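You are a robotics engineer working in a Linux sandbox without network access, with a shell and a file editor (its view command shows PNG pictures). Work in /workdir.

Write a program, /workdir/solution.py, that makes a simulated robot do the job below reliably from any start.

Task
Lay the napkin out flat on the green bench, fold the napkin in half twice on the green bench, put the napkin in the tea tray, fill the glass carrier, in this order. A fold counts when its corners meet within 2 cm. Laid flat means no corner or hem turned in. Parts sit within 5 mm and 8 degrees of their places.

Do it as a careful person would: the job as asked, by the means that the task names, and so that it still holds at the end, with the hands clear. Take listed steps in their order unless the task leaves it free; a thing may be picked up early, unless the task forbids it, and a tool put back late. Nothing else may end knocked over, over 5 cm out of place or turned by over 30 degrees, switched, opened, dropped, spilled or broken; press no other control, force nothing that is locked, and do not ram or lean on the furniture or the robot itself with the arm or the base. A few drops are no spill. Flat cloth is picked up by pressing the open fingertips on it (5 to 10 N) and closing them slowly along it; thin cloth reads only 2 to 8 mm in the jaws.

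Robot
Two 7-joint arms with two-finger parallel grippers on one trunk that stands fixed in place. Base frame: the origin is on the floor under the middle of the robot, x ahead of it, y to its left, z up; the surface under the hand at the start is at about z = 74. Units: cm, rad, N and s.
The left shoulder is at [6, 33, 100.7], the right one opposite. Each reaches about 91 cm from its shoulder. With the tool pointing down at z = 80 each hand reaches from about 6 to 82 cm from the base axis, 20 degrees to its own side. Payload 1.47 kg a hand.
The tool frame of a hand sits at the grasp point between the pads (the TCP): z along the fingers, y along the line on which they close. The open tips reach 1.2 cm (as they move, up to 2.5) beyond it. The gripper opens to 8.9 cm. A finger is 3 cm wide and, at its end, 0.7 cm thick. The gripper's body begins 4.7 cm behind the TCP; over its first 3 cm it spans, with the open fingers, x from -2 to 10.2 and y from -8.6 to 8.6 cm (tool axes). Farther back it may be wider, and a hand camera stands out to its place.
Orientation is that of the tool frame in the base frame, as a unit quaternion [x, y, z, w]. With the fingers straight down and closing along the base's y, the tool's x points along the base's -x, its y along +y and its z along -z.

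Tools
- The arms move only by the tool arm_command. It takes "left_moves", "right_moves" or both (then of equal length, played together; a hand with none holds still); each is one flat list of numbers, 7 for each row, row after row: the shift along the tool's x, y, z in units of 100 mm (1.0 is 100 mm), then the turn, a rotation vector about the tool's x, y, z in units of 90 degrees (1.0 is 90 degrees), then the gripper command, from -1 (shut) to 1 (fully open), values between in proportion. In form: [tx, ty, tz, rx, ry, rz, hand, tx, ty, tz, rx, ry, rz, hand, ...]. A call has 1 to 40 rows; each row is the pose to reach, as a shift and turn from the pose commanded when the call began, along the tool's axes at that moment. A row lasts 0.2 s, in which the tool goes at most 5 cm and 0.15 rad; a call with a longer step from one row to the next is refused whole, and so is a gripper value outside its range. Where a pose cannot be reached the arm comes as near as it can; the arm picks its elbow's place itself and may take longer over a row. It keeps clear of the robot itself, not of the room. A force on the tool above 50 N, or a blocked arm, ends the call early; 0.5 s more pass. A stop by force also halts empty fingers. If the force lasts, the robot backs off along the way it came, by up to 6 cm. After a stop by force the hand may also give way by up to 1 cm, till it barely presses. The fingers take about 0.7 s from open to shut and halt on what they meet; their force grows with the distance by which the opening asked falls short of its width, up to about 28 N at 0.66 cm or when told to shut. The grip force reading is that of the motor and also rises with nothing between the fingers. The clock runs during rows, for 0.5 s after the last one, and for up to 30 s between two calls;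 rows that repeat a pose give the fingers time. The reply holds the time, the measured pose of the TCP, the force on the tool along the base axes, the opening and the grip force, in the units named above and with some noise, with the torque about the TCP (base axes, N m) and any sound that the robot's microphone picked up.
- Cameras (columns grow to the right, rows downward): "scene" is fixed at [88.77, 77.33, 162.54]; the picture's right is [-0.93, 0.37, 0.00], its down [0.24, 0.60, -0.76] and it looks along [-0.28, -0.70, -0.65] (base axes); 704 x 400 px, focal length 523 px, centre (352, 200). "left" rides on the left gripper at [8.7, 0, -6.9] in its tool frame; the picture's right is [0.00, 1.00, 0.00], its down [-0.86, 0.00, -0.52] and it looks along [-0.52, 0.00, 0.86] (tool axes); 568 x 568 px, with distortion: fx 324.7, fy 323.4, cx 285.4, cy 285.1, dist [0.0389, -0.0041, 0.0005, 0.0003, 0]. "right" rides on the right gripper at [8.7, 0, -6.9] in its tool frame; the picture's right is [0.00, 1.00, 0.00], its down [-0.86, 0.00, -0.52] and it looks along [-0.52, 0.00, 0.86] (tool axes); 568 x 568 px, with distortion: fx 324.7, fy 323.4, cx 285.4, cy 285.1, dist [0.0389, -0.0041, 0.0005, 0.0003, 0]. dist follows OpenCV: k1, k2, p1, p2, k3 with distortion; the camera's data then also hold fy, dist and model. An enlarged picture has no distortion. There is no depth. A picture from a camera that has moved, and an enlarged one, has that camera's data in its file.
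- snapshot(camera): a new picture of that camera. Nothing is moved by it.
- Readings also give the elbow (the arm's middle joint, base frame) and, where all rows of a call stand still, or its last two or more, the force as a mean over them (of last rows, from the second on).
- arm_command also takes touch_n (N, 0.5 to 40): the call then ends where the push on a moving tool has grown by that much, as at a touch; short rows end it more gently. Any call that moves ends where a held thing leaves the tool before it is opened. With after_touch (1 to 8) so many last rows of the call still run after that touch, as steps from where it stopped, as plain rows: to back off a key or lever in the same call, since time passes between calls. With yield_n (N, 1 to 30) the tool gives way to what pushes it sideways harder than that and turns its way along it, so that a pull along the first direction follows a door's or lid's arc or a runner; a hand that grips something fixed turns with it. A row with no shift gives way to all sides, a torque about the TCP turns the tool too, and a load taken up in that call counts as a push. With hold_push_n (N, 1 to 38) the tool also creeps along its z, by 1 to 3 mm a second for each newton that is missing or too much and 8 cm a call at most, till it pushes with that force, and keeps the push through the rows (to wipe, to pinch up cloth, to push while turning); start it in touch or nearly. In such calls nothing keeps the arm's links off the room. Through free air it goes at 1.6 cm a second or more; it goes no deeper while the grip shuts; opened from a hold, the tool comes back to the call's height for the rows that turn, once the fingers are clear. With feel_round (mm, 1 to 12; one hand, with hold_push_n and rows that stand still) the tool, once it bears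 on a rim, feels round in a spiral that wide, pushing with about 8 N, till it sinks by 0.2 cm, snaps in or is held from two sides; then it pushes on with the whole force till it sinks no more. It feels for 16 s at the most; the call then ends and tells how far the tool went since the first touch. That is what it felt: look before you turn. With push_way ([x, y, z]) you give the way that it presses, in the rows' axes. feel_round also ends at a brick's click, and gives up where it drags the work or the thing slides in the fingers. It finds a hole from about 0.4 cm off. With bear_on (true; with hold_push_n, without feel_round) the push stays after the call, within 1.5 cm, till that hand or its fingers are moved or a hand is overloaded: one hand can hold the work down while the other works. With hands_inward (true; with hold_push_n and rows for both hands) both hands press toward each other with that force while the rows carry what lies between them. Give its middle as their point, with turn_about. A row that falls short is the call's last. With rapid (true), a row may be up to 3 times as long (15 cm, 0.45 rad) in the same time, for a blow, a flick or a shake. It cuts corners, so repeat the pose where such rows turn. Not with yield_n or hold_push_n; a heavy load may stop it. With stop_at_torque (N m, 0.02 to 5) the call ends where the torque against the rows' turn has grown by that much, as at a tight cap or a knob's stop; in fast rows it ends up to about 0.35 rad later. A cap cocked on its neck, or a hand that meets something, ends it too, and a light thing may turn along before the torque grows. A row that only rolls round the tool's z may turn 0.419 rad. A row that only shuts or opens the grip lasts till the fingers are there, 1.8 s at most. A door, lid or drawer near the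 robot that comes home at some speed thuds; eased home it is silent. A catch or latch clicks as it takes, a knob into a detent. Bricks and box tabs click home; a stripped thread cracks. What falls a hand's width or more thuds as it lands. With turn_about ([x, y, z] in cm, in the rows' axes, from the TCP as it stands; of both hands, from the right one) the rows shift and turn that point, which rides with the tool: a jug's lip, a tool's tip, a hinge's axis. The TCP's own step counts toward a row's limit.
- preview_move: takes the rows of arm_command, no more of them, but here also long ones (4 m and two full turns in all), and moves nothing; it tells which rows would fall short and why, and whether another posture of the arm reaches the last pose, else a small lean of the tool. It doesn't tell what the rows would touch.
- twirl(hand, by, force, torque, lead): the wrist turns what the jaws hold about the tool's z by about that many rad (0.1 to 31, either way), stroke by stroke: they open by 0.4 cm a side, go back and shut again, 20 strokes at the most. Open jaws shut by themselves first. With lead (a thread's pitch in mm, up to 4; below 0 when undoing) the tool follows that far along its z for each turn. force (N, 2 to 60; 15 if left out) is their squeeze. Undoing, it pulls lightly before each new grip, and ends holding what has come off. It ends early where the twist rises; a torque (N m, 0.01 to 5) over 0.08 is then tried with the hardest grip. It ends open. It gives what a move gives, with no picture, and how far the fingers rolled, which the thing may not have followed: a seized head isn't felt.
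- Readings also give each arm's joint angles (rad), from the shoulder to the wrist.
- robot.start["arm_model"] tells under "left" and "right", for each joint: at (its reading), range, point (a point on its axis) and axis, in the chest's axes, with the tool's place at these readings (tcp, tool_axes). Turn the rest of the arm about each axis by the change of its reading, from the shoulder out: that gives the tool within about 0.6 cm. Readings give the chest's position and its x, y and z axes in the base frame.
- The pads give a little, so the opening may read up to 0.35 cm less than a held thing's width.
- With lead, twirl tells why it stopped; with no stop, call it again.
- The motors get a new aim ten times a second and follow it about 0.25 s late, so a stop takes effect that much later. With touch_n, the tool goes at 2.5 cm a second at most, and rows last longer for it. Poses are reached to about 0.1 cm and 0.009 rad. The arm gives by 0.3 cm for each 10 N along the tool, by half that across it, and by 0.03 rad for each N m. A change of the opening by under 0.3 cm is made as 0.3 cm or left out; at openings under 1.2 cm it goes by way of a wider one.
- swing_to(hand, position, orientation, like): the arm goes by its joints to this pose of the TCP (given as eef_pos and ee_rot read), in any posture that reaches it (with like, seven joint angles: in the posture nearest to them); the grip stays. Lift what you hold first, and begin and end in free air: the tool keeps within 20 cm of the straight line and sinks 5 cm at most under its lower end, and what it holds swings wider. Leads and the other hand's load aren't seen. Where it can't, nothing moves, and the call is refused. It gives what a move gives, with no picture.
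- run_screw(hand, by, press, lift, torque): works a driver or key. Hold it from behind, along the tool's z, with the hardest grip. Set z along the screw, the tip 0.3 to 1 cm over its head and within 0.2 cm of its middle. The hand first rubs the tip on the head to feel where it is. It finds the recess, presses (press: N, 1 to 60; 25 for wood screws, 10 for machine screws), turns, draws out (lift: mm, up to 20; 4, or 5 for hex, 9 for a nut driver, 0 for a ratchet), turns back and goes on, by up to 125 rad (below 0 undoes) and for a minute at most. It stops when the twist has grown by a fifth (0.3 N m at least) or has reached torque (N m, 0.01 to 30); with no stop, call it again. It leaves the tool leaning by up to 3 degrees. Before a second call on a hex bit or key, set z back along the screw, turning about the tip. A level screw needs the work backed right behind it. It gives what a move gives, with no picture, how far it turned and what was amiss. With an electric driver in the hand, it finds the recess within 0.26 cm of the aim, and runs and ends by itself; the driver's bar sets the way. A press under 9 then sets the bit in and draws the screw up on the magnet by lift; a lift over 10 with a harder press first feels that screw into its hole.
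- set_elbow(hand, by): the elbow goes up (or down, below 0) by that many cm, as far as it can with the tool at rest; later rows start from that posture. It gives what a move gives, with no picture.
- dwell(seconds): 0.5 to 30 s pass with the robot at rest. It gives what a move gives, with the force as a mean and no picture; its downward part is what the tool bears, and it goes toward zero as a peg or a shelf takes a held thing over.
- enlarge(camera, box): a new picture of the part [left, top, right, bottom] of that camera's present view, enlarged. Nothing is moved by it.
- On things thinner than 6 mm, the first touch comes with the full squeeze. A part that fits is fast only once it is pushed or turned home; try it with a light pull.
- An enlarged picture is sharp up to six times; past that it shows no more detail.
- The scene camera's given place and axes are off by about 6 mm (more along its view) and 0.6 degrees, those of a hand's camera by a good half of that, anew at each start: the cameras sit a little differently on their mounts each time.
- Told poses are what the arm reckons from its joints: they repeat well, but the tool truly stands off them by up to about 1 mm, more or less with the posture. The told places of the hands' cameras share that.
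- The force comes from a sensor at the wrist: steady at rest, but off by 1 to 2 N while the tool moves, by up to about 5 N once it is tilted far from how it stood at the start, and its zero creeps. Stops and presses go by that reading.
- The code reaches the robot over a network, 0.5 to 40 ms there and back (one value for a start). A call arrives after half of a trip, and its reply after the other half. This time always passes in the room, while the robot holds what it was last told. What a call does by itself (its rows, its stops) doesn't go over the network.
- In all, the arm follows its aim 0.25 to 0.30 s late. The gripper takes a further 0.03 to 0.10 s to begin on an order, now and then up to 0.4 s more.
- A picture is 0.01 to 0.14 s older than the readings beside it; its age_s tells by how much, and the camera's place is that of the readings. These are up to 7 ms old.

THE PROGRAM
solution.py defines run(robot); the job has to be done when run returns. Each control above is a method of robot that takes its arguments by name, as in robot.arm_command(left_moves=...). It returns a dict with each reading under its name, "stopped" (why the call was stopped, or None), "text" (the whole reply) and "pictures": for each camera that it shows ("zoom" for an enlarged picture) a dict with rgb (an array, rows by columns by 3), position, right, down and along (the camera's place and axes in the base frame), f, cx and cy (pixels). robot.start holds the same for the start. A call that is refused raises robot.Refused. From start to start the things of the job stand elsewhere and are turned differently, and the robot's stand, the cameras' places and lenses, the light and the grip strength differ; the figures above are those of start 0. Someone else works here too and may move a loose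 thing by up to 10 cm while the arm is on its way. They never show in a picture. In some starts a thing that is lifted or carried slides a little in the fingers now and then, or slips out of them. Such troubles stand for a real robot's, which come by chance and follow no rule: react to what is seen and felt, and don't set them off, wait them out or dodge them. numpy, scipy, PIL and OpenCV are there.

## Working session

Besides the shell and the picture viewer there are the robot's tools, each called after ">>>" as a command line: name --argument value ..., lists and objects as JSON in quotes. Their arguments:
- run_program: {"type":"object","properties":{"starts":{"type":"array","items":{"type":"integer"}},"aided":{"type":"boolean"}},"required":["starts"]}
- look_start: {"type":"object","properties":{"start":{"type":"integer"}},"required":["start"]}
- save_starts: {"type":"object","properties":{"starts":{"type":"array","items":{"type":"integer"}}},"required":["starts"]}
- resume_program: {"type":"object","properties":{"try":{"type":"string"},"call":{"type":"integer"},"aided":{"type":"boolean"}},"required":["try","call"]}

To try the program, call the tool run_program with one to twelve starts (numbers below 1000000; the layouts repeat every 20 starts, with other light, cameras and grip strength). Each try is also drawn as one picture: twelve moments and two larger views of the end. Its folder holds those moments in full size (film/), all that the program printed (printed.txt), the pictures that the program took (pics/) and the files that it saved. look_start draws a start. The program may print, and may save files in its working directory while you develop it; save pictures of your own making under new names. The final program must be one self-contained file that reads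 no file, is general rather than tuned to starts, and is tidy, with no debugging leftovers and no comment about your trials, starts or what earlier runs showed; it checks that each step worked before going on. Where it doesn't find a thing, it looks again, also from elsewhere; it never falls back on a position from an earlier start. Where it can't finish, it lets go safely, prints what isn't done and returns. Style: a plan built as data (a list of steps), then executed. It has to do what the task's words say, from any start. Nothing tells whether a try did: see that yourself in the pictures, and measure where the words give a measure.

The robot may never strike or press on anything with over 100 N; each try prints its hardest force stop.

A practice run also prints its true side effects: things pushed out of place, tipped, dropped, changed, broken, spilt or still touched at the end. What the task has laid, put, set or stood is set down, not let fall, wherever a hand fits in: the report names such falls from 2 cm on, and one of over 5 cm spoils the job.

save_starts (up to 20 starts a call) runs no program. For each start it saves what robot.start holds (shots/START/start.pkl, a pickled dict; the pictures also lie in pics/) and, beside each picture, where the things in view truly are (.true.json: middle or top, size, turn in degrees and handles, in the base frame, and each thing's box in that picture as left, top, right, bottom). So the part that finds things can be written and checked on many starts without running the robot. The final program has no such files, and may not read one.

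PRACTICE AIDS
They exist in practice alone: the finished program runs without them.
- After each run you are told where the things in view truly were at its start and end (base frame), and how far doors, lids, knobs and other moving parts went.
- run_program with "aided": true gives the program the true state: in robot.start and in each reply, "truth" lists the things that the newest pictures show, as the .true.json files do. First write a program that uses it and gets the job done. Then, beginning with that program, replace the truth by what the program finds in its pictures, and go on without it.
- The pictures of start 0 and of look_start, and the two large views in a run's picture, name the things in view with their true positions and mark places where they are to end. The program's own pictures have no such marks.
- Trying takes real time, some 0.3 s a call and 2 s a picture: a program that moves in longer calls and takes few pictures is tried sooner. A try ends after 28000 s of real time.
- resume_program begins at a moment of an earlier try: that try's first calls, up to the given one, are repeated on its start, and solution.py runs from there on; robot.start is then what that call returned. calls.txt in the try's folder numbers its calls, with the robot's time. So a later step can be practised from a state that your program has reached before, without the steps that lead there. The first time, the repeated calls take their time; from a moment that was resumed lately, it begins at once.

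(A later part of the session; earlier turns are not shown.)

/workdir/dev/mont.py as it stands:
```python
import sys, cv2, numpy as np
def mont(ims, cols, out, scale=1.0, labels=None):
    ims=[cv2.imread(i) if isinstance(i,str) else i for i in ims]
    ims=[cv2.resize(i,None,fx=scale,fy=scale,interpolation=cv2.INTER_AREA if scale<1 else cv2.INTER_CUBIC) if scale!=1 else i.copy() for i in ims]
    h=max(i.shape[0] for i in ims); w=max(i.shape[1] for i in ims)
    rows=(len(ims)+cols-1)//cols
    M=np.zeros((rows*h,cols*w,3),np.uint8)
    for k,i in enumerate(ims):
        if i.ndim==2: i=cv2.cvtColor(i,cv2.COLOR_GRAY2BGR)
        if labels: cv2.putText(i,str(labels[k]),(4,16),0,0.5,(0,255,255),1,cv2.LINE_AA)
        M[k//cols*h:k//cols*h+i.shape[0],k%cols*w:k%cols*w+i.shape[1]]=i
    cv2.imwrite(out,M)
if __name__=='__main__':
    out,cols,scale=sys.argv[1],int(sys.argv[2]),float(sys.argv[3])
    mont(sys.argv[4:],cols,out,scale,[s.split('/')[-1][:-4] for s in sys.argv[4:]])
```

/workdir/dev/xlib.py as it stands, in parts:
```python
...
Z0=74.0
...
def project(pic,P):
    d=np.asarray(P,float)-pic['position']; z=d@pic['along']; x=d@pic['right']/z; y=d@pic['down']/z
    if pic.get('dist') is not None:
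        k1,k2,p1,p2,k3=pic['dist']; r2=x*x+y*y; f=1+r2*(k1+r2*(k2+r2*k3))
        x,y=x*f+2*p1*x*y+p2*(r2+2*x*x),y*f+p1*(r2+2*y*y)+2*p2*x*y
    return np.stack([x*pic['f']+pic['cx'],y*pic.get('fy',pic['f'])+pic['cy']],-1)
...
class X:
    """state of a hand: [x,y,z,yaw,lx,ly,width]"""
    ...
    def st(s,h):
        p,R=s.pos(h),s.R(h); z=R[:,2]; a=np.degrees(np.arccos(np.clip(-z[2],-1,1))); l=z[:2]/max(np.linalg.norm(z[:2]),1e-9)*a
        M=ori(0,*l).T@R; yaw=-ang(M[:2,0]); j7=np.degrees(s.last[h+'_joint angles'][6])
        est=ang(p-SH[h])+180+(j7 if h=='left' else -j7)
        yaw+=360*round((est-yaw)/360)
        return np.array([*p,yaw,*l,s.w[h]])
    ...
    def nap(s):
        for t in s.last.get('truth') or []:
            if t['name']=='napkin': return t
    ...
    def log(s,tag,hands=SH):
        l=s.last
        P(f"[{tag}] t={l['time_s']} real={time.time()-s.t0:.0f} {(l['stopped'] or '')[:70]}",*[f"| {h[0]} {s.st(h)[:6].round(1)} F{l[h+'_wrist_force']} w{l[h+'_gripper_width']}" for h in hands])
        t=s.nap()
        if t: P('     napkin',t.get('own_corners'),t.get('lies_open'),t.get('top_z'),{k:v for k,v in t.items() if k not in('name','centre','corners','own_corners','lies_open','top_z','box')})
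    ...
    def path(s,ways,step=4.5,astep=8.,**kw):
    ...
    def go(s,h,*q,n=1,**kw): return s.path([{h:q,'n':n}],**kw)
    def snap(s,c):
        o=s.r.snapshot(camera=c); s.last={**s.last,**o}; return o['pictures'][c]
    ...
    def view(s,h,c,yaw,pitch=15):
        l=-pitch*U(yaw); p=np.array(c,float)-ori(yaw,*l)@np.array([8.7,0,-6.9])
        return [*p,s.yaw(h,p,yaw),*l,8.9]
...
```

View /workdir/viz/a.png

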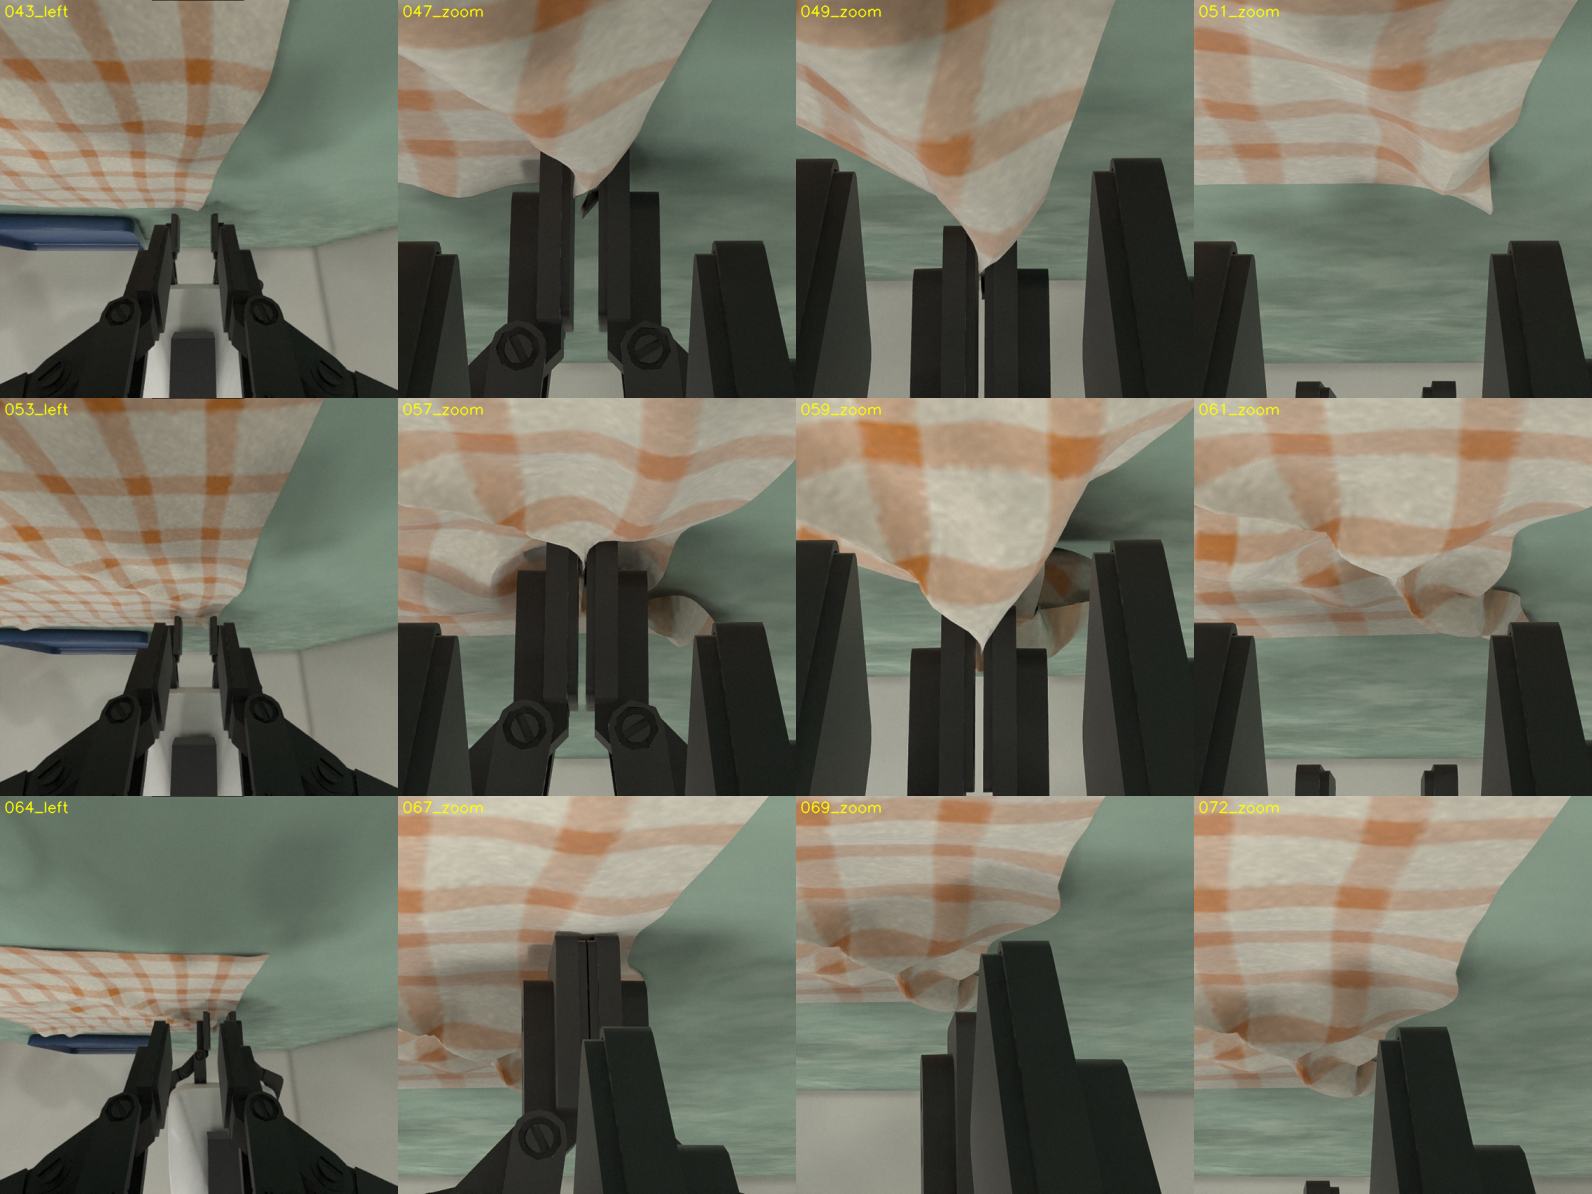

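```bash
cd /workdir; cat > dev/t1.py <<'E'
import sys; sys.path.insert(0,'dev')
from xlib import *; from mont import mont
def ortho(pic,c,half,res,z):
    g=np.arange(-half,half,res); X_,Y_=np.meshgrid(c[0]+g,c[1]+g,indexing='ij')
    uv=project(pic,np.stack([X_,Y_,np.full_like(X_,z)],-1)).astype(np.float32)
    return cv2.remap(pic['rgb'],uv,None,cv2.INTER_CUBIC)
L=[]
for i in (11,2,8,12,10,7):
    d=pickle.load(open(f'shots/{i}/start.pkl','rb')); a=d['pictures']['right']['rgb']
    f=np.log(cv2.GaussianBlur(a.astype(np.float32),(0,0),1)+4)
    rg=f[...,0]-f[...,1]; bg=f[...,2]-f[...,1]; gr=f[...,1]-.65*f[...,0]-.35*f[...,2]
    print(i,np.median(rg),np.median(bg),np.median(gr))
    L+=[a[60:360,200:,::-1],cv2.applyColorMap(np.clip(128+rg*400,0,255).astype(np.uint8),cv2.COLORMAP_JET)[60:360,200:],cv2.applyColorMap(np.clip(128-gr*500,0,255).astype(np.uint8),cv2.COLORMAP_JET)[60:360,200:]]
mont(L,6,'viz/a.png',0.85)
E
python3 dev/t1.py
```

```text
11 -0.06196475 -0.1149956 0.07255322
2 -0.07334566 -0.12773514 0.0906415
8 -0.07347298 -0.12417555 0.060474455
12 -0.2023201 -0.058258295 0.14900601
10 -0.073198795 -0.14578354 0.096249044
7 -0.034531116 -0.17881489 0.05873537
```

View /workdir/viz/a.png

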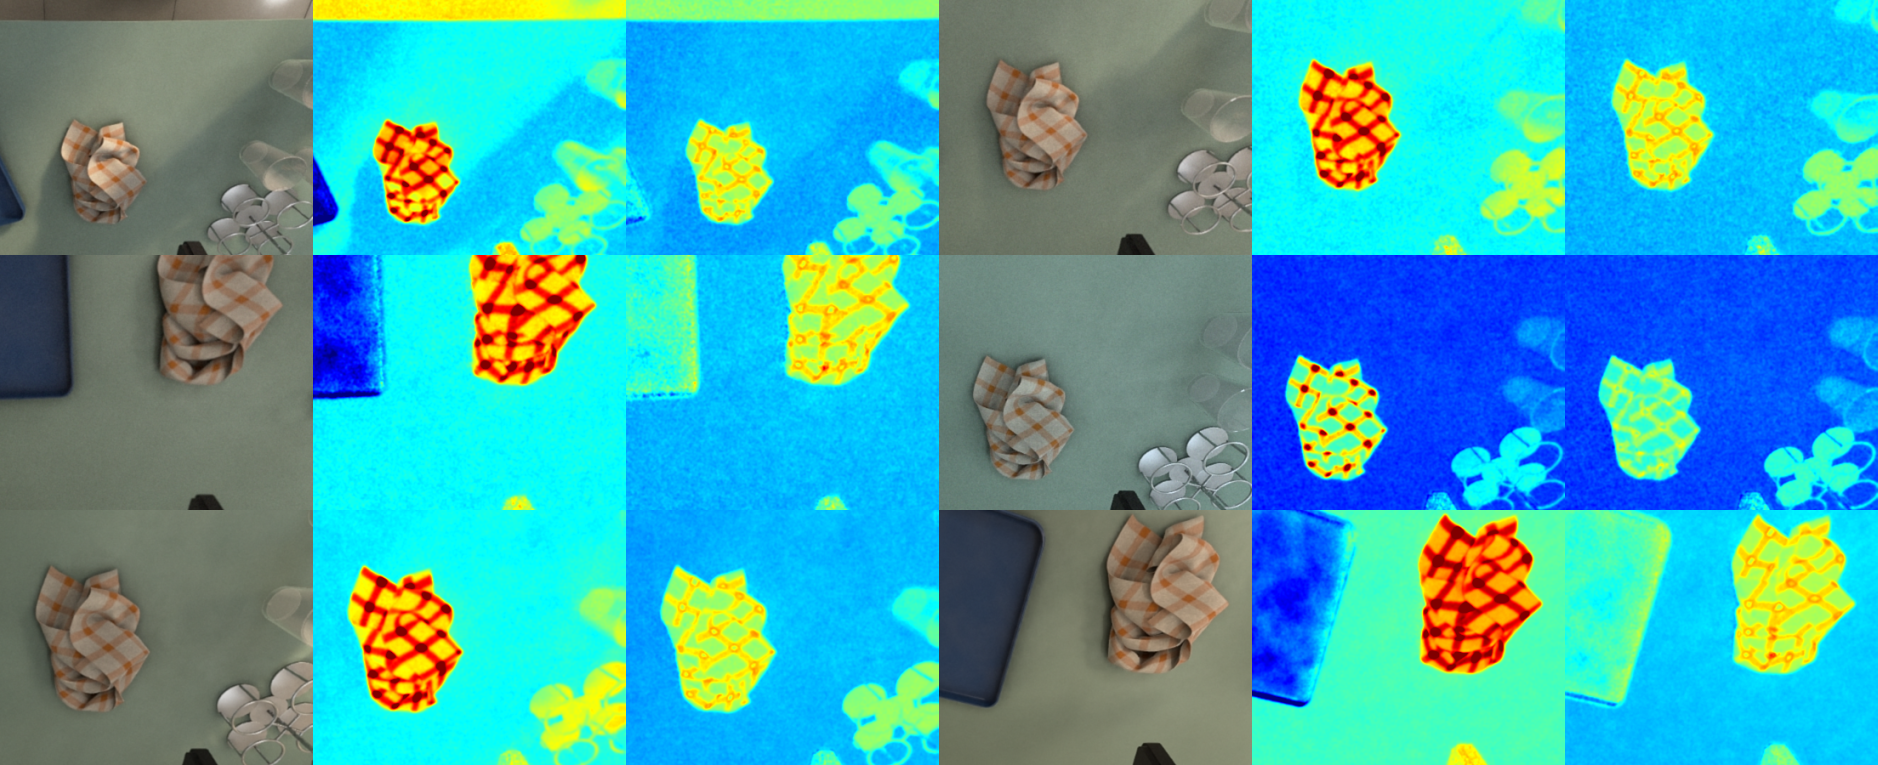

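```bash
cd /workdir; python3 - <<'E'
import pickle,cv2,numpy as np
for i in (12,8):
    d=pickle.load(open(f'shots/{i}/start.pkl','rb')); a=d['pictures']['right']['rgb']; b=cv2.imread(f'shots/{i}/pics/000_right.png')[...,::-1]
    print(a.dtype,np.abs(a.astype(int)-b).max(),a[300,330],b[300,330], a[330,200])
E
cat > dev/e6.py <<'E'
def run(robot):
    x=X(robot)
    T=robot.start['truth']; c=np.array(x.nap()['centre']); out={'truth':T,'pics':[]}
    g=c[:2]+[-1,29]
    def grab(h,tag):
        p=x.snap(h); out['pics'].append((h,tag,p,x.st(h))); x.log(tag,[h])
    x.go('right',35,c[1]-25,108,N,rapid=True)
    for off,yaw,H in (([-4,0],45,36),([0,3],135,33),([2,0],200,33),([0,-3],270,36)):
        x.go('left',*x.view('left',[g[0]+off[0],g[1]+off[1],Z0+H],yaw,22),rapid=True); grab('left','glasses')
    x.go('left',30,42,110,135,0,0,rapid=True)
    r=x.st('right')[3]
    for off,yaw,H in (([0,-30],90,42),([0,-5],180,45),([0,12],270,40))[::1 if r<180 else -1]:
        x.go('right',*x.view('right',[c[0]+off[0],c[1]+off[1],Z0+H],yaw,18),rapid=True); grab('right','bench')
    x.go('right',45,-15,100,180,0,0,0,rapid=True); grab('right','shut')
    x.go('left',45,22,102,270,0,-59,rapid=True); grab('left','side')
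    x.go('right',45,-15,100,270,0,0,3.5,rapid=True); grab('left','side');grab('right','half')
    pickle.dump(out,open('survey.pkl','wb'))
E
cat dev/xlib.py dev/e6.py > solution.py
```

```text
uint8 0 [145 147 139] [145 147 139] [ 98 123 114]
uint8 0 [105 116 100] [105 116 100] [101 110  93]
```

>>> run_program --starts '[21,26,28,29,31,32,34,36]' --aided true

```text
start 21: the program ran to its end; ended at 20 s after 24 calls; force stops 0; side effects: none; picture: runs/009_start21/film.png
truly, at the start (base frame, cm): napkin middle [52.0, -15.0, 76.1], its own corners [[53.4, -13.5, 74.1], [42.5, -20.2, 74.6], [46.4, -12.5, 75.2], [53.2, -17.6, 78.9]], 17% lying open; green bench top [69.8, -14.8, 74.0], turned -90.0 degrees; tea tray top [53.5, -45.5, 74.4], turned -85.0 degrees; glass carrier middle [61.2, 14.4, 80.7], turned -88.0 degrees; chai glass middle [36.7, 6.4, 78.0], turned -109.0 degrees; chai glass middle [37.9, 19.6, 78.0], turned -96.0 degrees; chai glass middle [45.9, 8.9, 78.0], turned -102.0 degrees; chai glass middle [48.3, 19.3, 78.0], turned -81.0 degrees; tea tray middle [53.5, -45.5, 75.1], turned -85.0 degrees
truly, at the end (base frame, cm): napkin middle [52.0, -15.0, 76.1], its own corners [[53.4, -13.5, 74.1], [42.5, -20.2, 74.6], [46.4, -12.5, 75.2], [53.2, -17.6, 78.9]], 17% lying open; green bench top [69.8, -14.8, 74.0], turned -90.0 degrees; tea tray top [53.5, -45.5, 74.4], turned -85.0 degrees; glass carrier middle [61.2, 14.4, 80.7], turned -88.0 degrees; chai glass middle [36.7, 6.4, 78.0], turned -109.0 degrees; chai glass middle [45.9, 8.9, 78.0], turned -102.0 degrees; chai glass middle [48.3, 19.3, 78.0], turned -81.0 degrees; tea tray middle [53.5, -45.5, 75.1], turned -85.0 degrees

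start 26: the program ran to its end; ended at 23 s after 24 calls; force stops 0; side effects: none; picture: runs/009_start26/film.png
truly, at the start (base frame, cm): napkin middle [52.0, -30.0, 76.1], its own corners [[53.4, -28.5, 74.1], [42.5, -35.2, 74.6], [46.4, -27.5, 75.2], [53.2, -32.6, 78.9]], 17% lying open; green bench top [69.8, -29.8, 74.0], turned -90.0 degrees; tea tray top [49.8, -63.3, 74.4], turned -68.0 degrees; glass carrier middle [60.7, -3.4, 80.7], turned -80.0 degrees; chai glass middle [38.9, -6.8, 78.0], turned -82.0 degrees; chai glass middle [37.1, 1.6, 78.0], turned -79.0 degrees; chai glass middle [47.6, -5.1, 78.0], turned -92.0 degrees; chai glass middle [47.8, 4.2, 78.0], turned -98.0 degrees; tea tray middle [49.8, -63.3, 75.1], turned -68.0 degrees
truly, at the end (base frame, cm): napkin middle [52.0, -30.0, 76.1], its own corners [[53.4, -28.5, 74.1], [42.5, -35.2, 74.6], [46.4, -27.5, 75.2], [53.2, -32.6, 78.9]], 17% lying open; green bench top [69.8, -29.8, 74.0], turned -90.0 degrees; tea tray top [49.8, -63.3, 74.4], turned -68.0 degrees; glass carrier middle [60.7, -3.4, 80.7], turned -80.0 degrees; chai glass middle [38.9, -6.8, 78.0], turned -82.0 degrees; chai glass middle [37.1, 1.6, 78.0], turned -79.0 degrees; chai glass middle [47.6, -5.1, 78.0], turned -92.0 degrees; chai glass middle [47.8, 4.2, 78.0], turned -98.0 degrees

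start 28: the program ran to its end; ended at 22 s after 24 calls; force stops 0; side effects: none; picture: runs/009_start28/film.png
truly, at the start (base frame, cm): napkin middle [42.0, -20.0, 76.1], its own corners [[43.4, -18.6, 74.1], [32.5, -25.2, 74.6], [36.4, -17.6, 75.2], [43.2, -22.6, 78.9]], 17% lying open; green bench top [59.8, -19.8, 74.0], turned -90.0 degrees; tea tray top [40.8, -49.7, 74.4], turned -88.0 degrees; glass carrier middle [51.5, 6.3, 80.7], turned -108.0 degrees; chai glass middle [26.7, 2.4, 78.0], turned -63.0 degrees; chai glass middle [26.6, 14.1, 78.0], turned -68.0 degrees; chai glass middle [36.2, 1.6, 78.0], turned -100.0 degrees; chai glass middle [38.0, 13.0, 78.0], turned -68.0 degrees; tea tray middle [40.8, -49.7, 75.1], turned -88.0 degrees
truly, at the end (base frame, cm): napkin middle [42.0, -20.0, 76.1], its own corners [[43.4, -18.6, 74.1], [32.5, -25.2, 74.6], [36.4, -17.6, 75.2], [43.2, -22.6, 78.9]], 17% lying open; green bench top [59.8, -19.8, 74.0], turned -90.0 degrees; tea tray top [40.8, -49.7, 74.4], turned -88.0 degrees; glass carrier middle [51.5, 6.3, 80.7], turned -108.0 degrees; chai glass middle [26.7, 2.4, 78.0], turned -63.0 degrees; chai glass middle [26.6, 14.1, 78.0], turned -68.0 degrees; chai glass middle [36.2, 1.6, 78.0], turned -100.0 degrees; chai glass middle [38.0, 13.0, 78.0], turned -68.0 degrees; tea tray middle [40.8, -49.7, 75.1], turned -88.0 degrees

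start 29: the program ran to its end; ended at 26 s after 24 calls; force stops 0; side effects: none; picture: runs/009_start29/film.png
truly, at the start (base frame, cm): napkin middle [42.0, -25.0, 76.1], its own corners [[43.4, -23.5, 74.1], [32.5, -30.2, 74.6], [36.4, -22.5, 75.2], [43.2, -27.6, 78.9]], 17% lying open; green bench top [59.8, -24.8, 74.0], turned -90.0 degrees; tea tray top [42.1, -54.4, 74.4], turned -89.0 degrees; glass carrier middle [51.4, 2.5, 80.7], turned -54.0 degrees; chai glass middle [25.8, -1.6, 78.0], turned -100.0 degrees; chai glass middle [29.4, 10.1, 78.0], turned -112.0 degrees; chai glass middle [36.7, 0.2, 78.0], turned -89.0 degrees; chai glass middle [37.6, 7.6, 78.0], turned -95.0 degrees; tea tray middle [42.1, -54.4, 75.1], turned -89.0 degrees
truly, at the end (base frame, cm): napkin middle [42.0, -25.0, 76.1], its own corners [[43.4, -23.5, 74.1], [32.5, -30.2, 74.6], [36.4, -22.5, 75.2], [43.2, -27.6, 78.9]], 17% lying open; green bench top [59.8, -24.8, 74.0], turned -90.0 degrees; tea tray top [42.1, -54.4, 74.4], turned -89.0 degrees; glass carrier middle [51.4, 2.5, 80.7], turned -54.0 degrees; chai glass middle [25.8, -1.6, 78.0], turned -100.0 degrees; chai glass middle [29.4, 10.1, 78.0], turned -112.0 degrees; chai glass middle [36.7, 0.2, 78.0], turned -89.0 degrees; chai glass middle [37.6, 7.6, 78.0], turned -95.0 degrees

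start 31: the program ran to its end; ended at 21 s after 24 calls; force stops 0; side effects: none; picture: runs/009_start31/film.png
truly, at the start (base frame, cm): napkin middle [52.0, -20.0, 76.1], its own corners [[53.4, -18.5, 74.1], [42.5, -25.2, 74.6], [46.4, -17.5, 75.2], [53.2, -22.6, 78.9]], 17% lying open; green bench top [69.8, -19.8, 74.0], turned -90.0 degrees; tea tray top [52.5, -49.2, 74.4], turned -72.0 degrees; glass carrier middle [61.0, 7.8, 80.7], turned -94.0 degrees; chai glass middle [36.4, 4.3, 78.0], turned -89.0 degrees; chai glass middle [39.2, 13.4, 78.0], turned -114.0 degrees; chai glass middle [48.0, 4.0, 78.0], turned -78.0 degrees; chai glass middle [49.0, 12.0, 78.0], turned -85.0 degrees; tea tray middle [52.5, -49.2, 75.1], turned -72.0 degrees
truly, at the end (base frame, cm): napkin middle [52.0, -20.0, 76.1], its own corners [[53.4, -18.5, 74.1], [42.5, -25.2, 74.6], [46.4, -17.5, 75.2], [53.2, -22.6, 78.9]], 17% lying open; green bench top [69.8, -19.8, 74.0], turned -90.0 degrees; tea tray top [52.5, -49.2, 74.4], turned -72.0 degrees; glass carrier middle [61.0, 7.8, 80.7], turned -94.0 degrees; chai glass middle [36.4, 4.3, 78.0], turned -89.0 degrees; chai glass middle [39.2, 13.4, 78.0], turned -114.0 degrees; chai glass middle [48.0, 4.0, 78.0], turned -78.0 degrees; chai glass middle [49.0, 12.0, 78.0], turned -85.0 degrees; tea tray middle [52.5, -49.2, 75.1], turned -72.0 degrees

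start 32: the program ran to its end; ended at 24 s after 24 calls; force stops 0; side effects: none; picture: runs/009_start32/film.png
truly, at the start (base frame, cm): napkin middle [52.0, -15.0, 76.1], its own corners [[53.4, -13.6, 74.1], [42.5, -20.2, 74.6], [46.4, -12.6, 75.2], [53.2, -17.6, 78.9]], 17% lying open; green bench top [69.8, -14.8, 74.0], turned -90.0 degrees; tea tray top [55.2, -47.4, 74.4], turned -76.0 degrees; glass carrier middle [60.9, 11.5, 80.7], turned -62.0 degrees; chai glass middle [39.7, 8.3, 78.0], turned -87.0 degrees; chai glass middle [36.4, 20.5, 78.0], turned -66.0 degrees; chai glass middle [47.0, 9.2, 78.0], turned -87.0 degrees; chai glass middle [47.0, 20.0, 78.0], turned -84.0 degrees; tea tray middle [55.2, -47.4, 75.1], turned -76.0 degrees
truly, at the end (base frame, cm): napkin middle [52.0, -15.0, 76.1], its own corners [[53.4, -13.6, 74.1], [42.5, -20.2, 74.6], [46.4, -12.6, 75.2], [53.2, -17.6, 78.9]], 17% lying open; green bench top [69.8, -14.8, 74.0], turned -90.0 degrees; tea tray top [55.2, -47.4, 74.4], turned -76.0 degrees; glass carrier middle [60.9, 11.5, 80.7], turned -62.0 degrees; chai glass middle [39.7, 8.3, 78.0], turned -87.0 degrees; chai glass middle [36.4, 20.5, 78.0], turned -66.0 degrees; chai glass middle [47.0, 9.2, 78.0], turned -87.0 degrees; chai glass middle [47.0, 20.0, 78.0], turned -84.0 degrees; tea tray middle [55.2, -47.4, 75.1], turned -76.0 degrees

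start 34: the program ran to its end; ended at 22 s after 24 calls; force stops 0; side effects: none; picture: runs/009_start34/film.png
truly, at the start (base frame, cm): napkin middle [42.0, -30.0, 76.1], its own corners [[43.4, -28.5, 74.1], [32.5, -35.2, 74.6], [36.4, -27.5, 75.2], [43.2, -32.6, 78.9]], 17% lying open; green bench top [59.8, -29.8, 74.0], turned -90.0 degrees; tea tray top [43.8, -59.8, 74.4], turned -76.0 degrees; glass carrier middle [52.4, -0.7, 80.7], turned -105.0 degrees; chai glass middle [29.4, -7.1, 78.0], turned -82.0 degrees; chai glass middle [30.0, 5.5, 78.0], turned -89.0 degrees; chai glass middle [37.0, -5.5, 78.0], turned -87.0 degrees; chai glass middle [39.3, 4.5, 78.0], turned -74.0 degrees; tea tray middle [43.8, -59.8, 75.1], turned -76.0 degrees
truly, at the end (base frame, cm): napkin middle [42.0, -30.0, 76.1], its own corners [[43.4, -28.5, 74.1], [32.5, -35.2, 74.6], [36.4, -27.5, 75.2], [43.2, -32.6, 78.9]], 17% lying open; green bench top [59.8, -29.8, 74.0], turned -90.0 degrees; tea tray top [43.8, -59.8, 74.4], turned -76.0 degrees; glass carrier middle [52.4, -0.7, 80.7], turned -105.0 degrees; chai glass middle [29.4, -7.1, 78.0], turned -82.0 degrees; chai glass middle [30.0, 5.5, 78.0], turned -89.0 degrees; chai glass middle [37.0, -5.5, 78.0], turned -87.0 degrees; chai glass middle [39.3, 4.5, 78.0], turned -74.0 degrees

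start 36: the program ran to its end; ended at 22 s after 24 calls; force stops 0; side effects: none; picture: runs/009_start36/film.png
truly, at the start (base frame, cm): napkin middle [52.0, -15.0, 76.1], its own corners [[53.4, -13.5, 74.1], [42.5, -20.2, 74.6], [46.4, -12.5, 75.2], [53.2, -17.6, 78.9]], 17% lying open; green bench top [69.8, -14.8, 74.0], turned -90.0 degrees; tea tray top [55.4, -45.1, 74.4], turned -99.0 degrees; glass carrier middle [61.9, 11.5, 80.7], turned -93.0 degrees; chai glass middle [37.0, 8.6, 78.0], turned -109.0 degrees; chai glass middle [38.1, 18.2, 78.0], turned -80.0 degrees; chai glass middle [48.5, 8.9, 78.0], turned -88.0 degrees; chai glass middle [46.4, 18.3, 78.0], turned -89.0 degrees; tea tray middle [55.4, -45.1, 75.1], turned -99.0 degrees
truly, at the end (base frame, cm): napkin middle [52.0, -15.0, 76.1], its own corners [[53.4, -13.5, 74.1], [42.5, -20.2, 74.6], [46.4, -12.5, 75.2], [53.2, -17.6, 78.9]], 17% lying open; green bench top [69.8, -14.8, 74.0], turned -90.0 degrees; tea tray top [55.4, -45.1, 74.4], turned -99.0 degrees; glass carrier middle [61.9, 11.5, 80.7], turned -93.0 degrees; chai glass middle [37.0, 8.6, 78.0], turned -109.0 degrees; chai glass middle [38.1, 18.2, 78.0], turned -80.0 degrees; chai glass middle [48.5, 8.9, 78.0], turned -88.0 degrees; chai glass middle [46.4, 18.3, 78.0], turned -89.0 degrees; tea tray middle [55.4, -45.1, 75.1], turned -99.0 degrees
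```

```bash
cd /workdir; grep -h ">>" runs/009*/log.txt | cut -c1-230 | head; python3 dev/mont.py viz/a.png 4 0.85 $(ls runs/009_start26/pics/*.png | grep -v /000_)
```

```text
   >> left hand out of reach, approached as far as the arm can: row 4 (row 4: the arm is stretched; short by 0.6 cm and 0.07 rad)
```

View /workdir/viz/a.png

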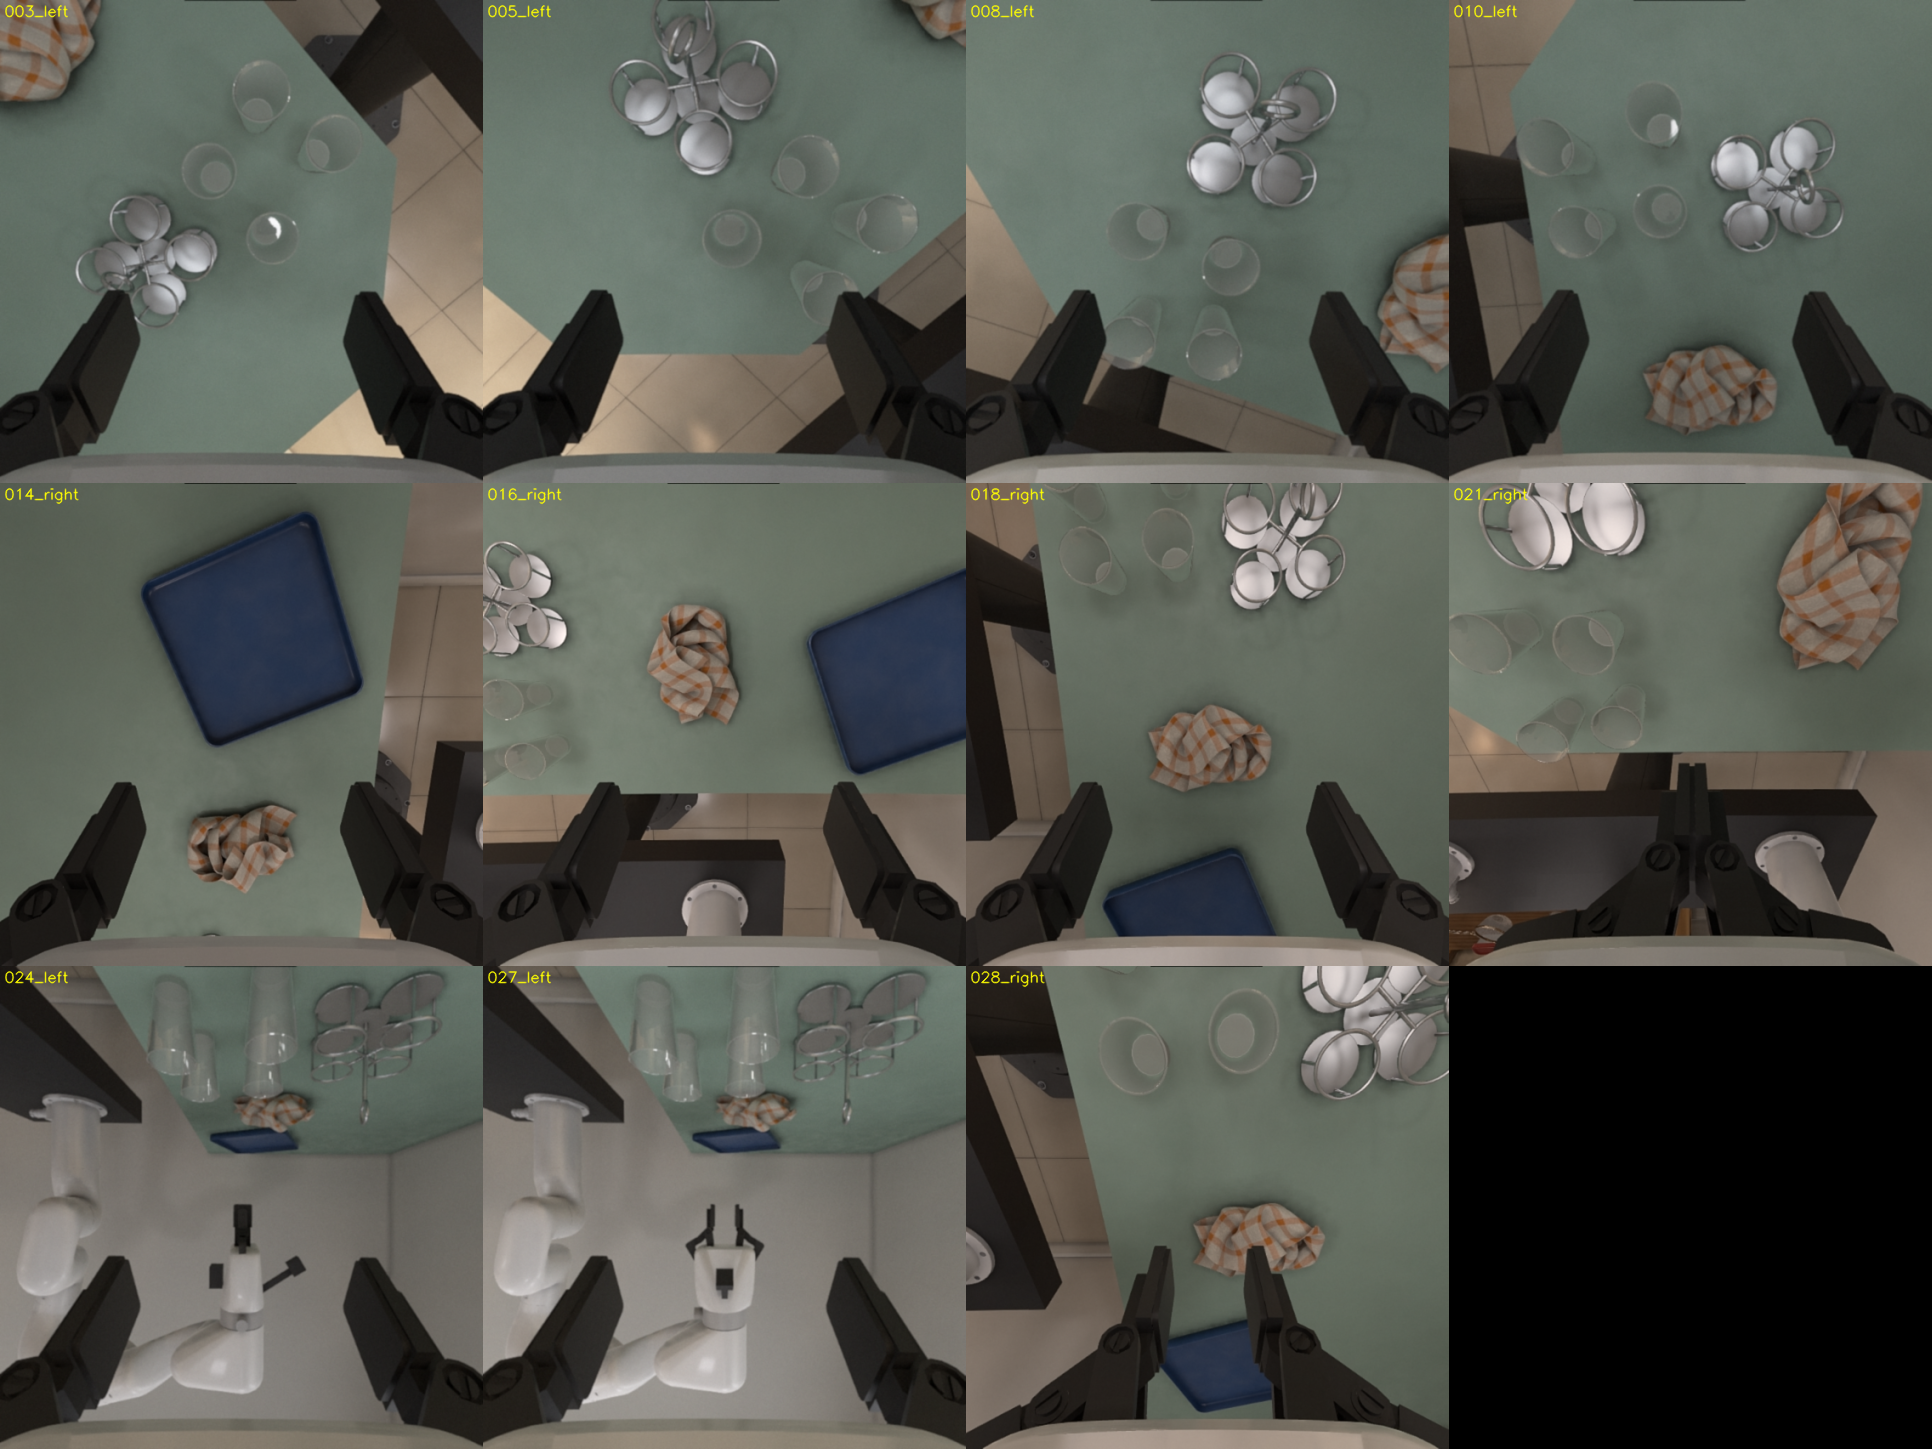

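```bash
cd /workdir; cat > dev/t2.py <<'E'
import sys; sys.path.insert(0,'dev')
from xlib import *; from mont import mont
S=pickle.load(open('runs/009_start26/survey.pkl','rb'))
L=[]
def grid(im,n,k):
    im=np.ascontiguousarray(im[...,::-1])
    for i in range(0,im.shape[0],k*n): im[i]=im[i]*.6+np.array([0,0,100])
    for i in range(0,im.shape[1],k*n): im[:,i]=im[:,i]*.6+np.array([0,0,100])
    return im
for h,tag,p,st in S['pics']:
    if tag=='side':
        X_,Z_=np.meshgrid(45+np.arange(-14,14,.05),100+np.arange(30,-4,-.05))
        uv=project(p,np.stack([X_,np.full_like(X_,-15),Z_],-1)).astype(np.float32)
        L.append(grid(cv2.remap(p['rgb'],uv,None,cv2.INTER_CUBIC),2,20))
p=S['pics'][2][2]
for z in (74.2,79):
    X_,Y_=np.meshgrid(60.7+np.arange(-10,10,.03333),-3.4+np.arange(-10,10,.03333),indexing='ij')
    uv=project(p,np.stack([X_,Y_,np.full_like(X_,z)],-1)).astype(np.float32)
    if z==79: L.append(grid(cv2.remap(p['rgb'],uv,None,cv2.INTER_CUBIC),2,30))
mont(L,3,'viz/a.png',1)
E
python3 dev/t2.py
```

```text
(no output)
```

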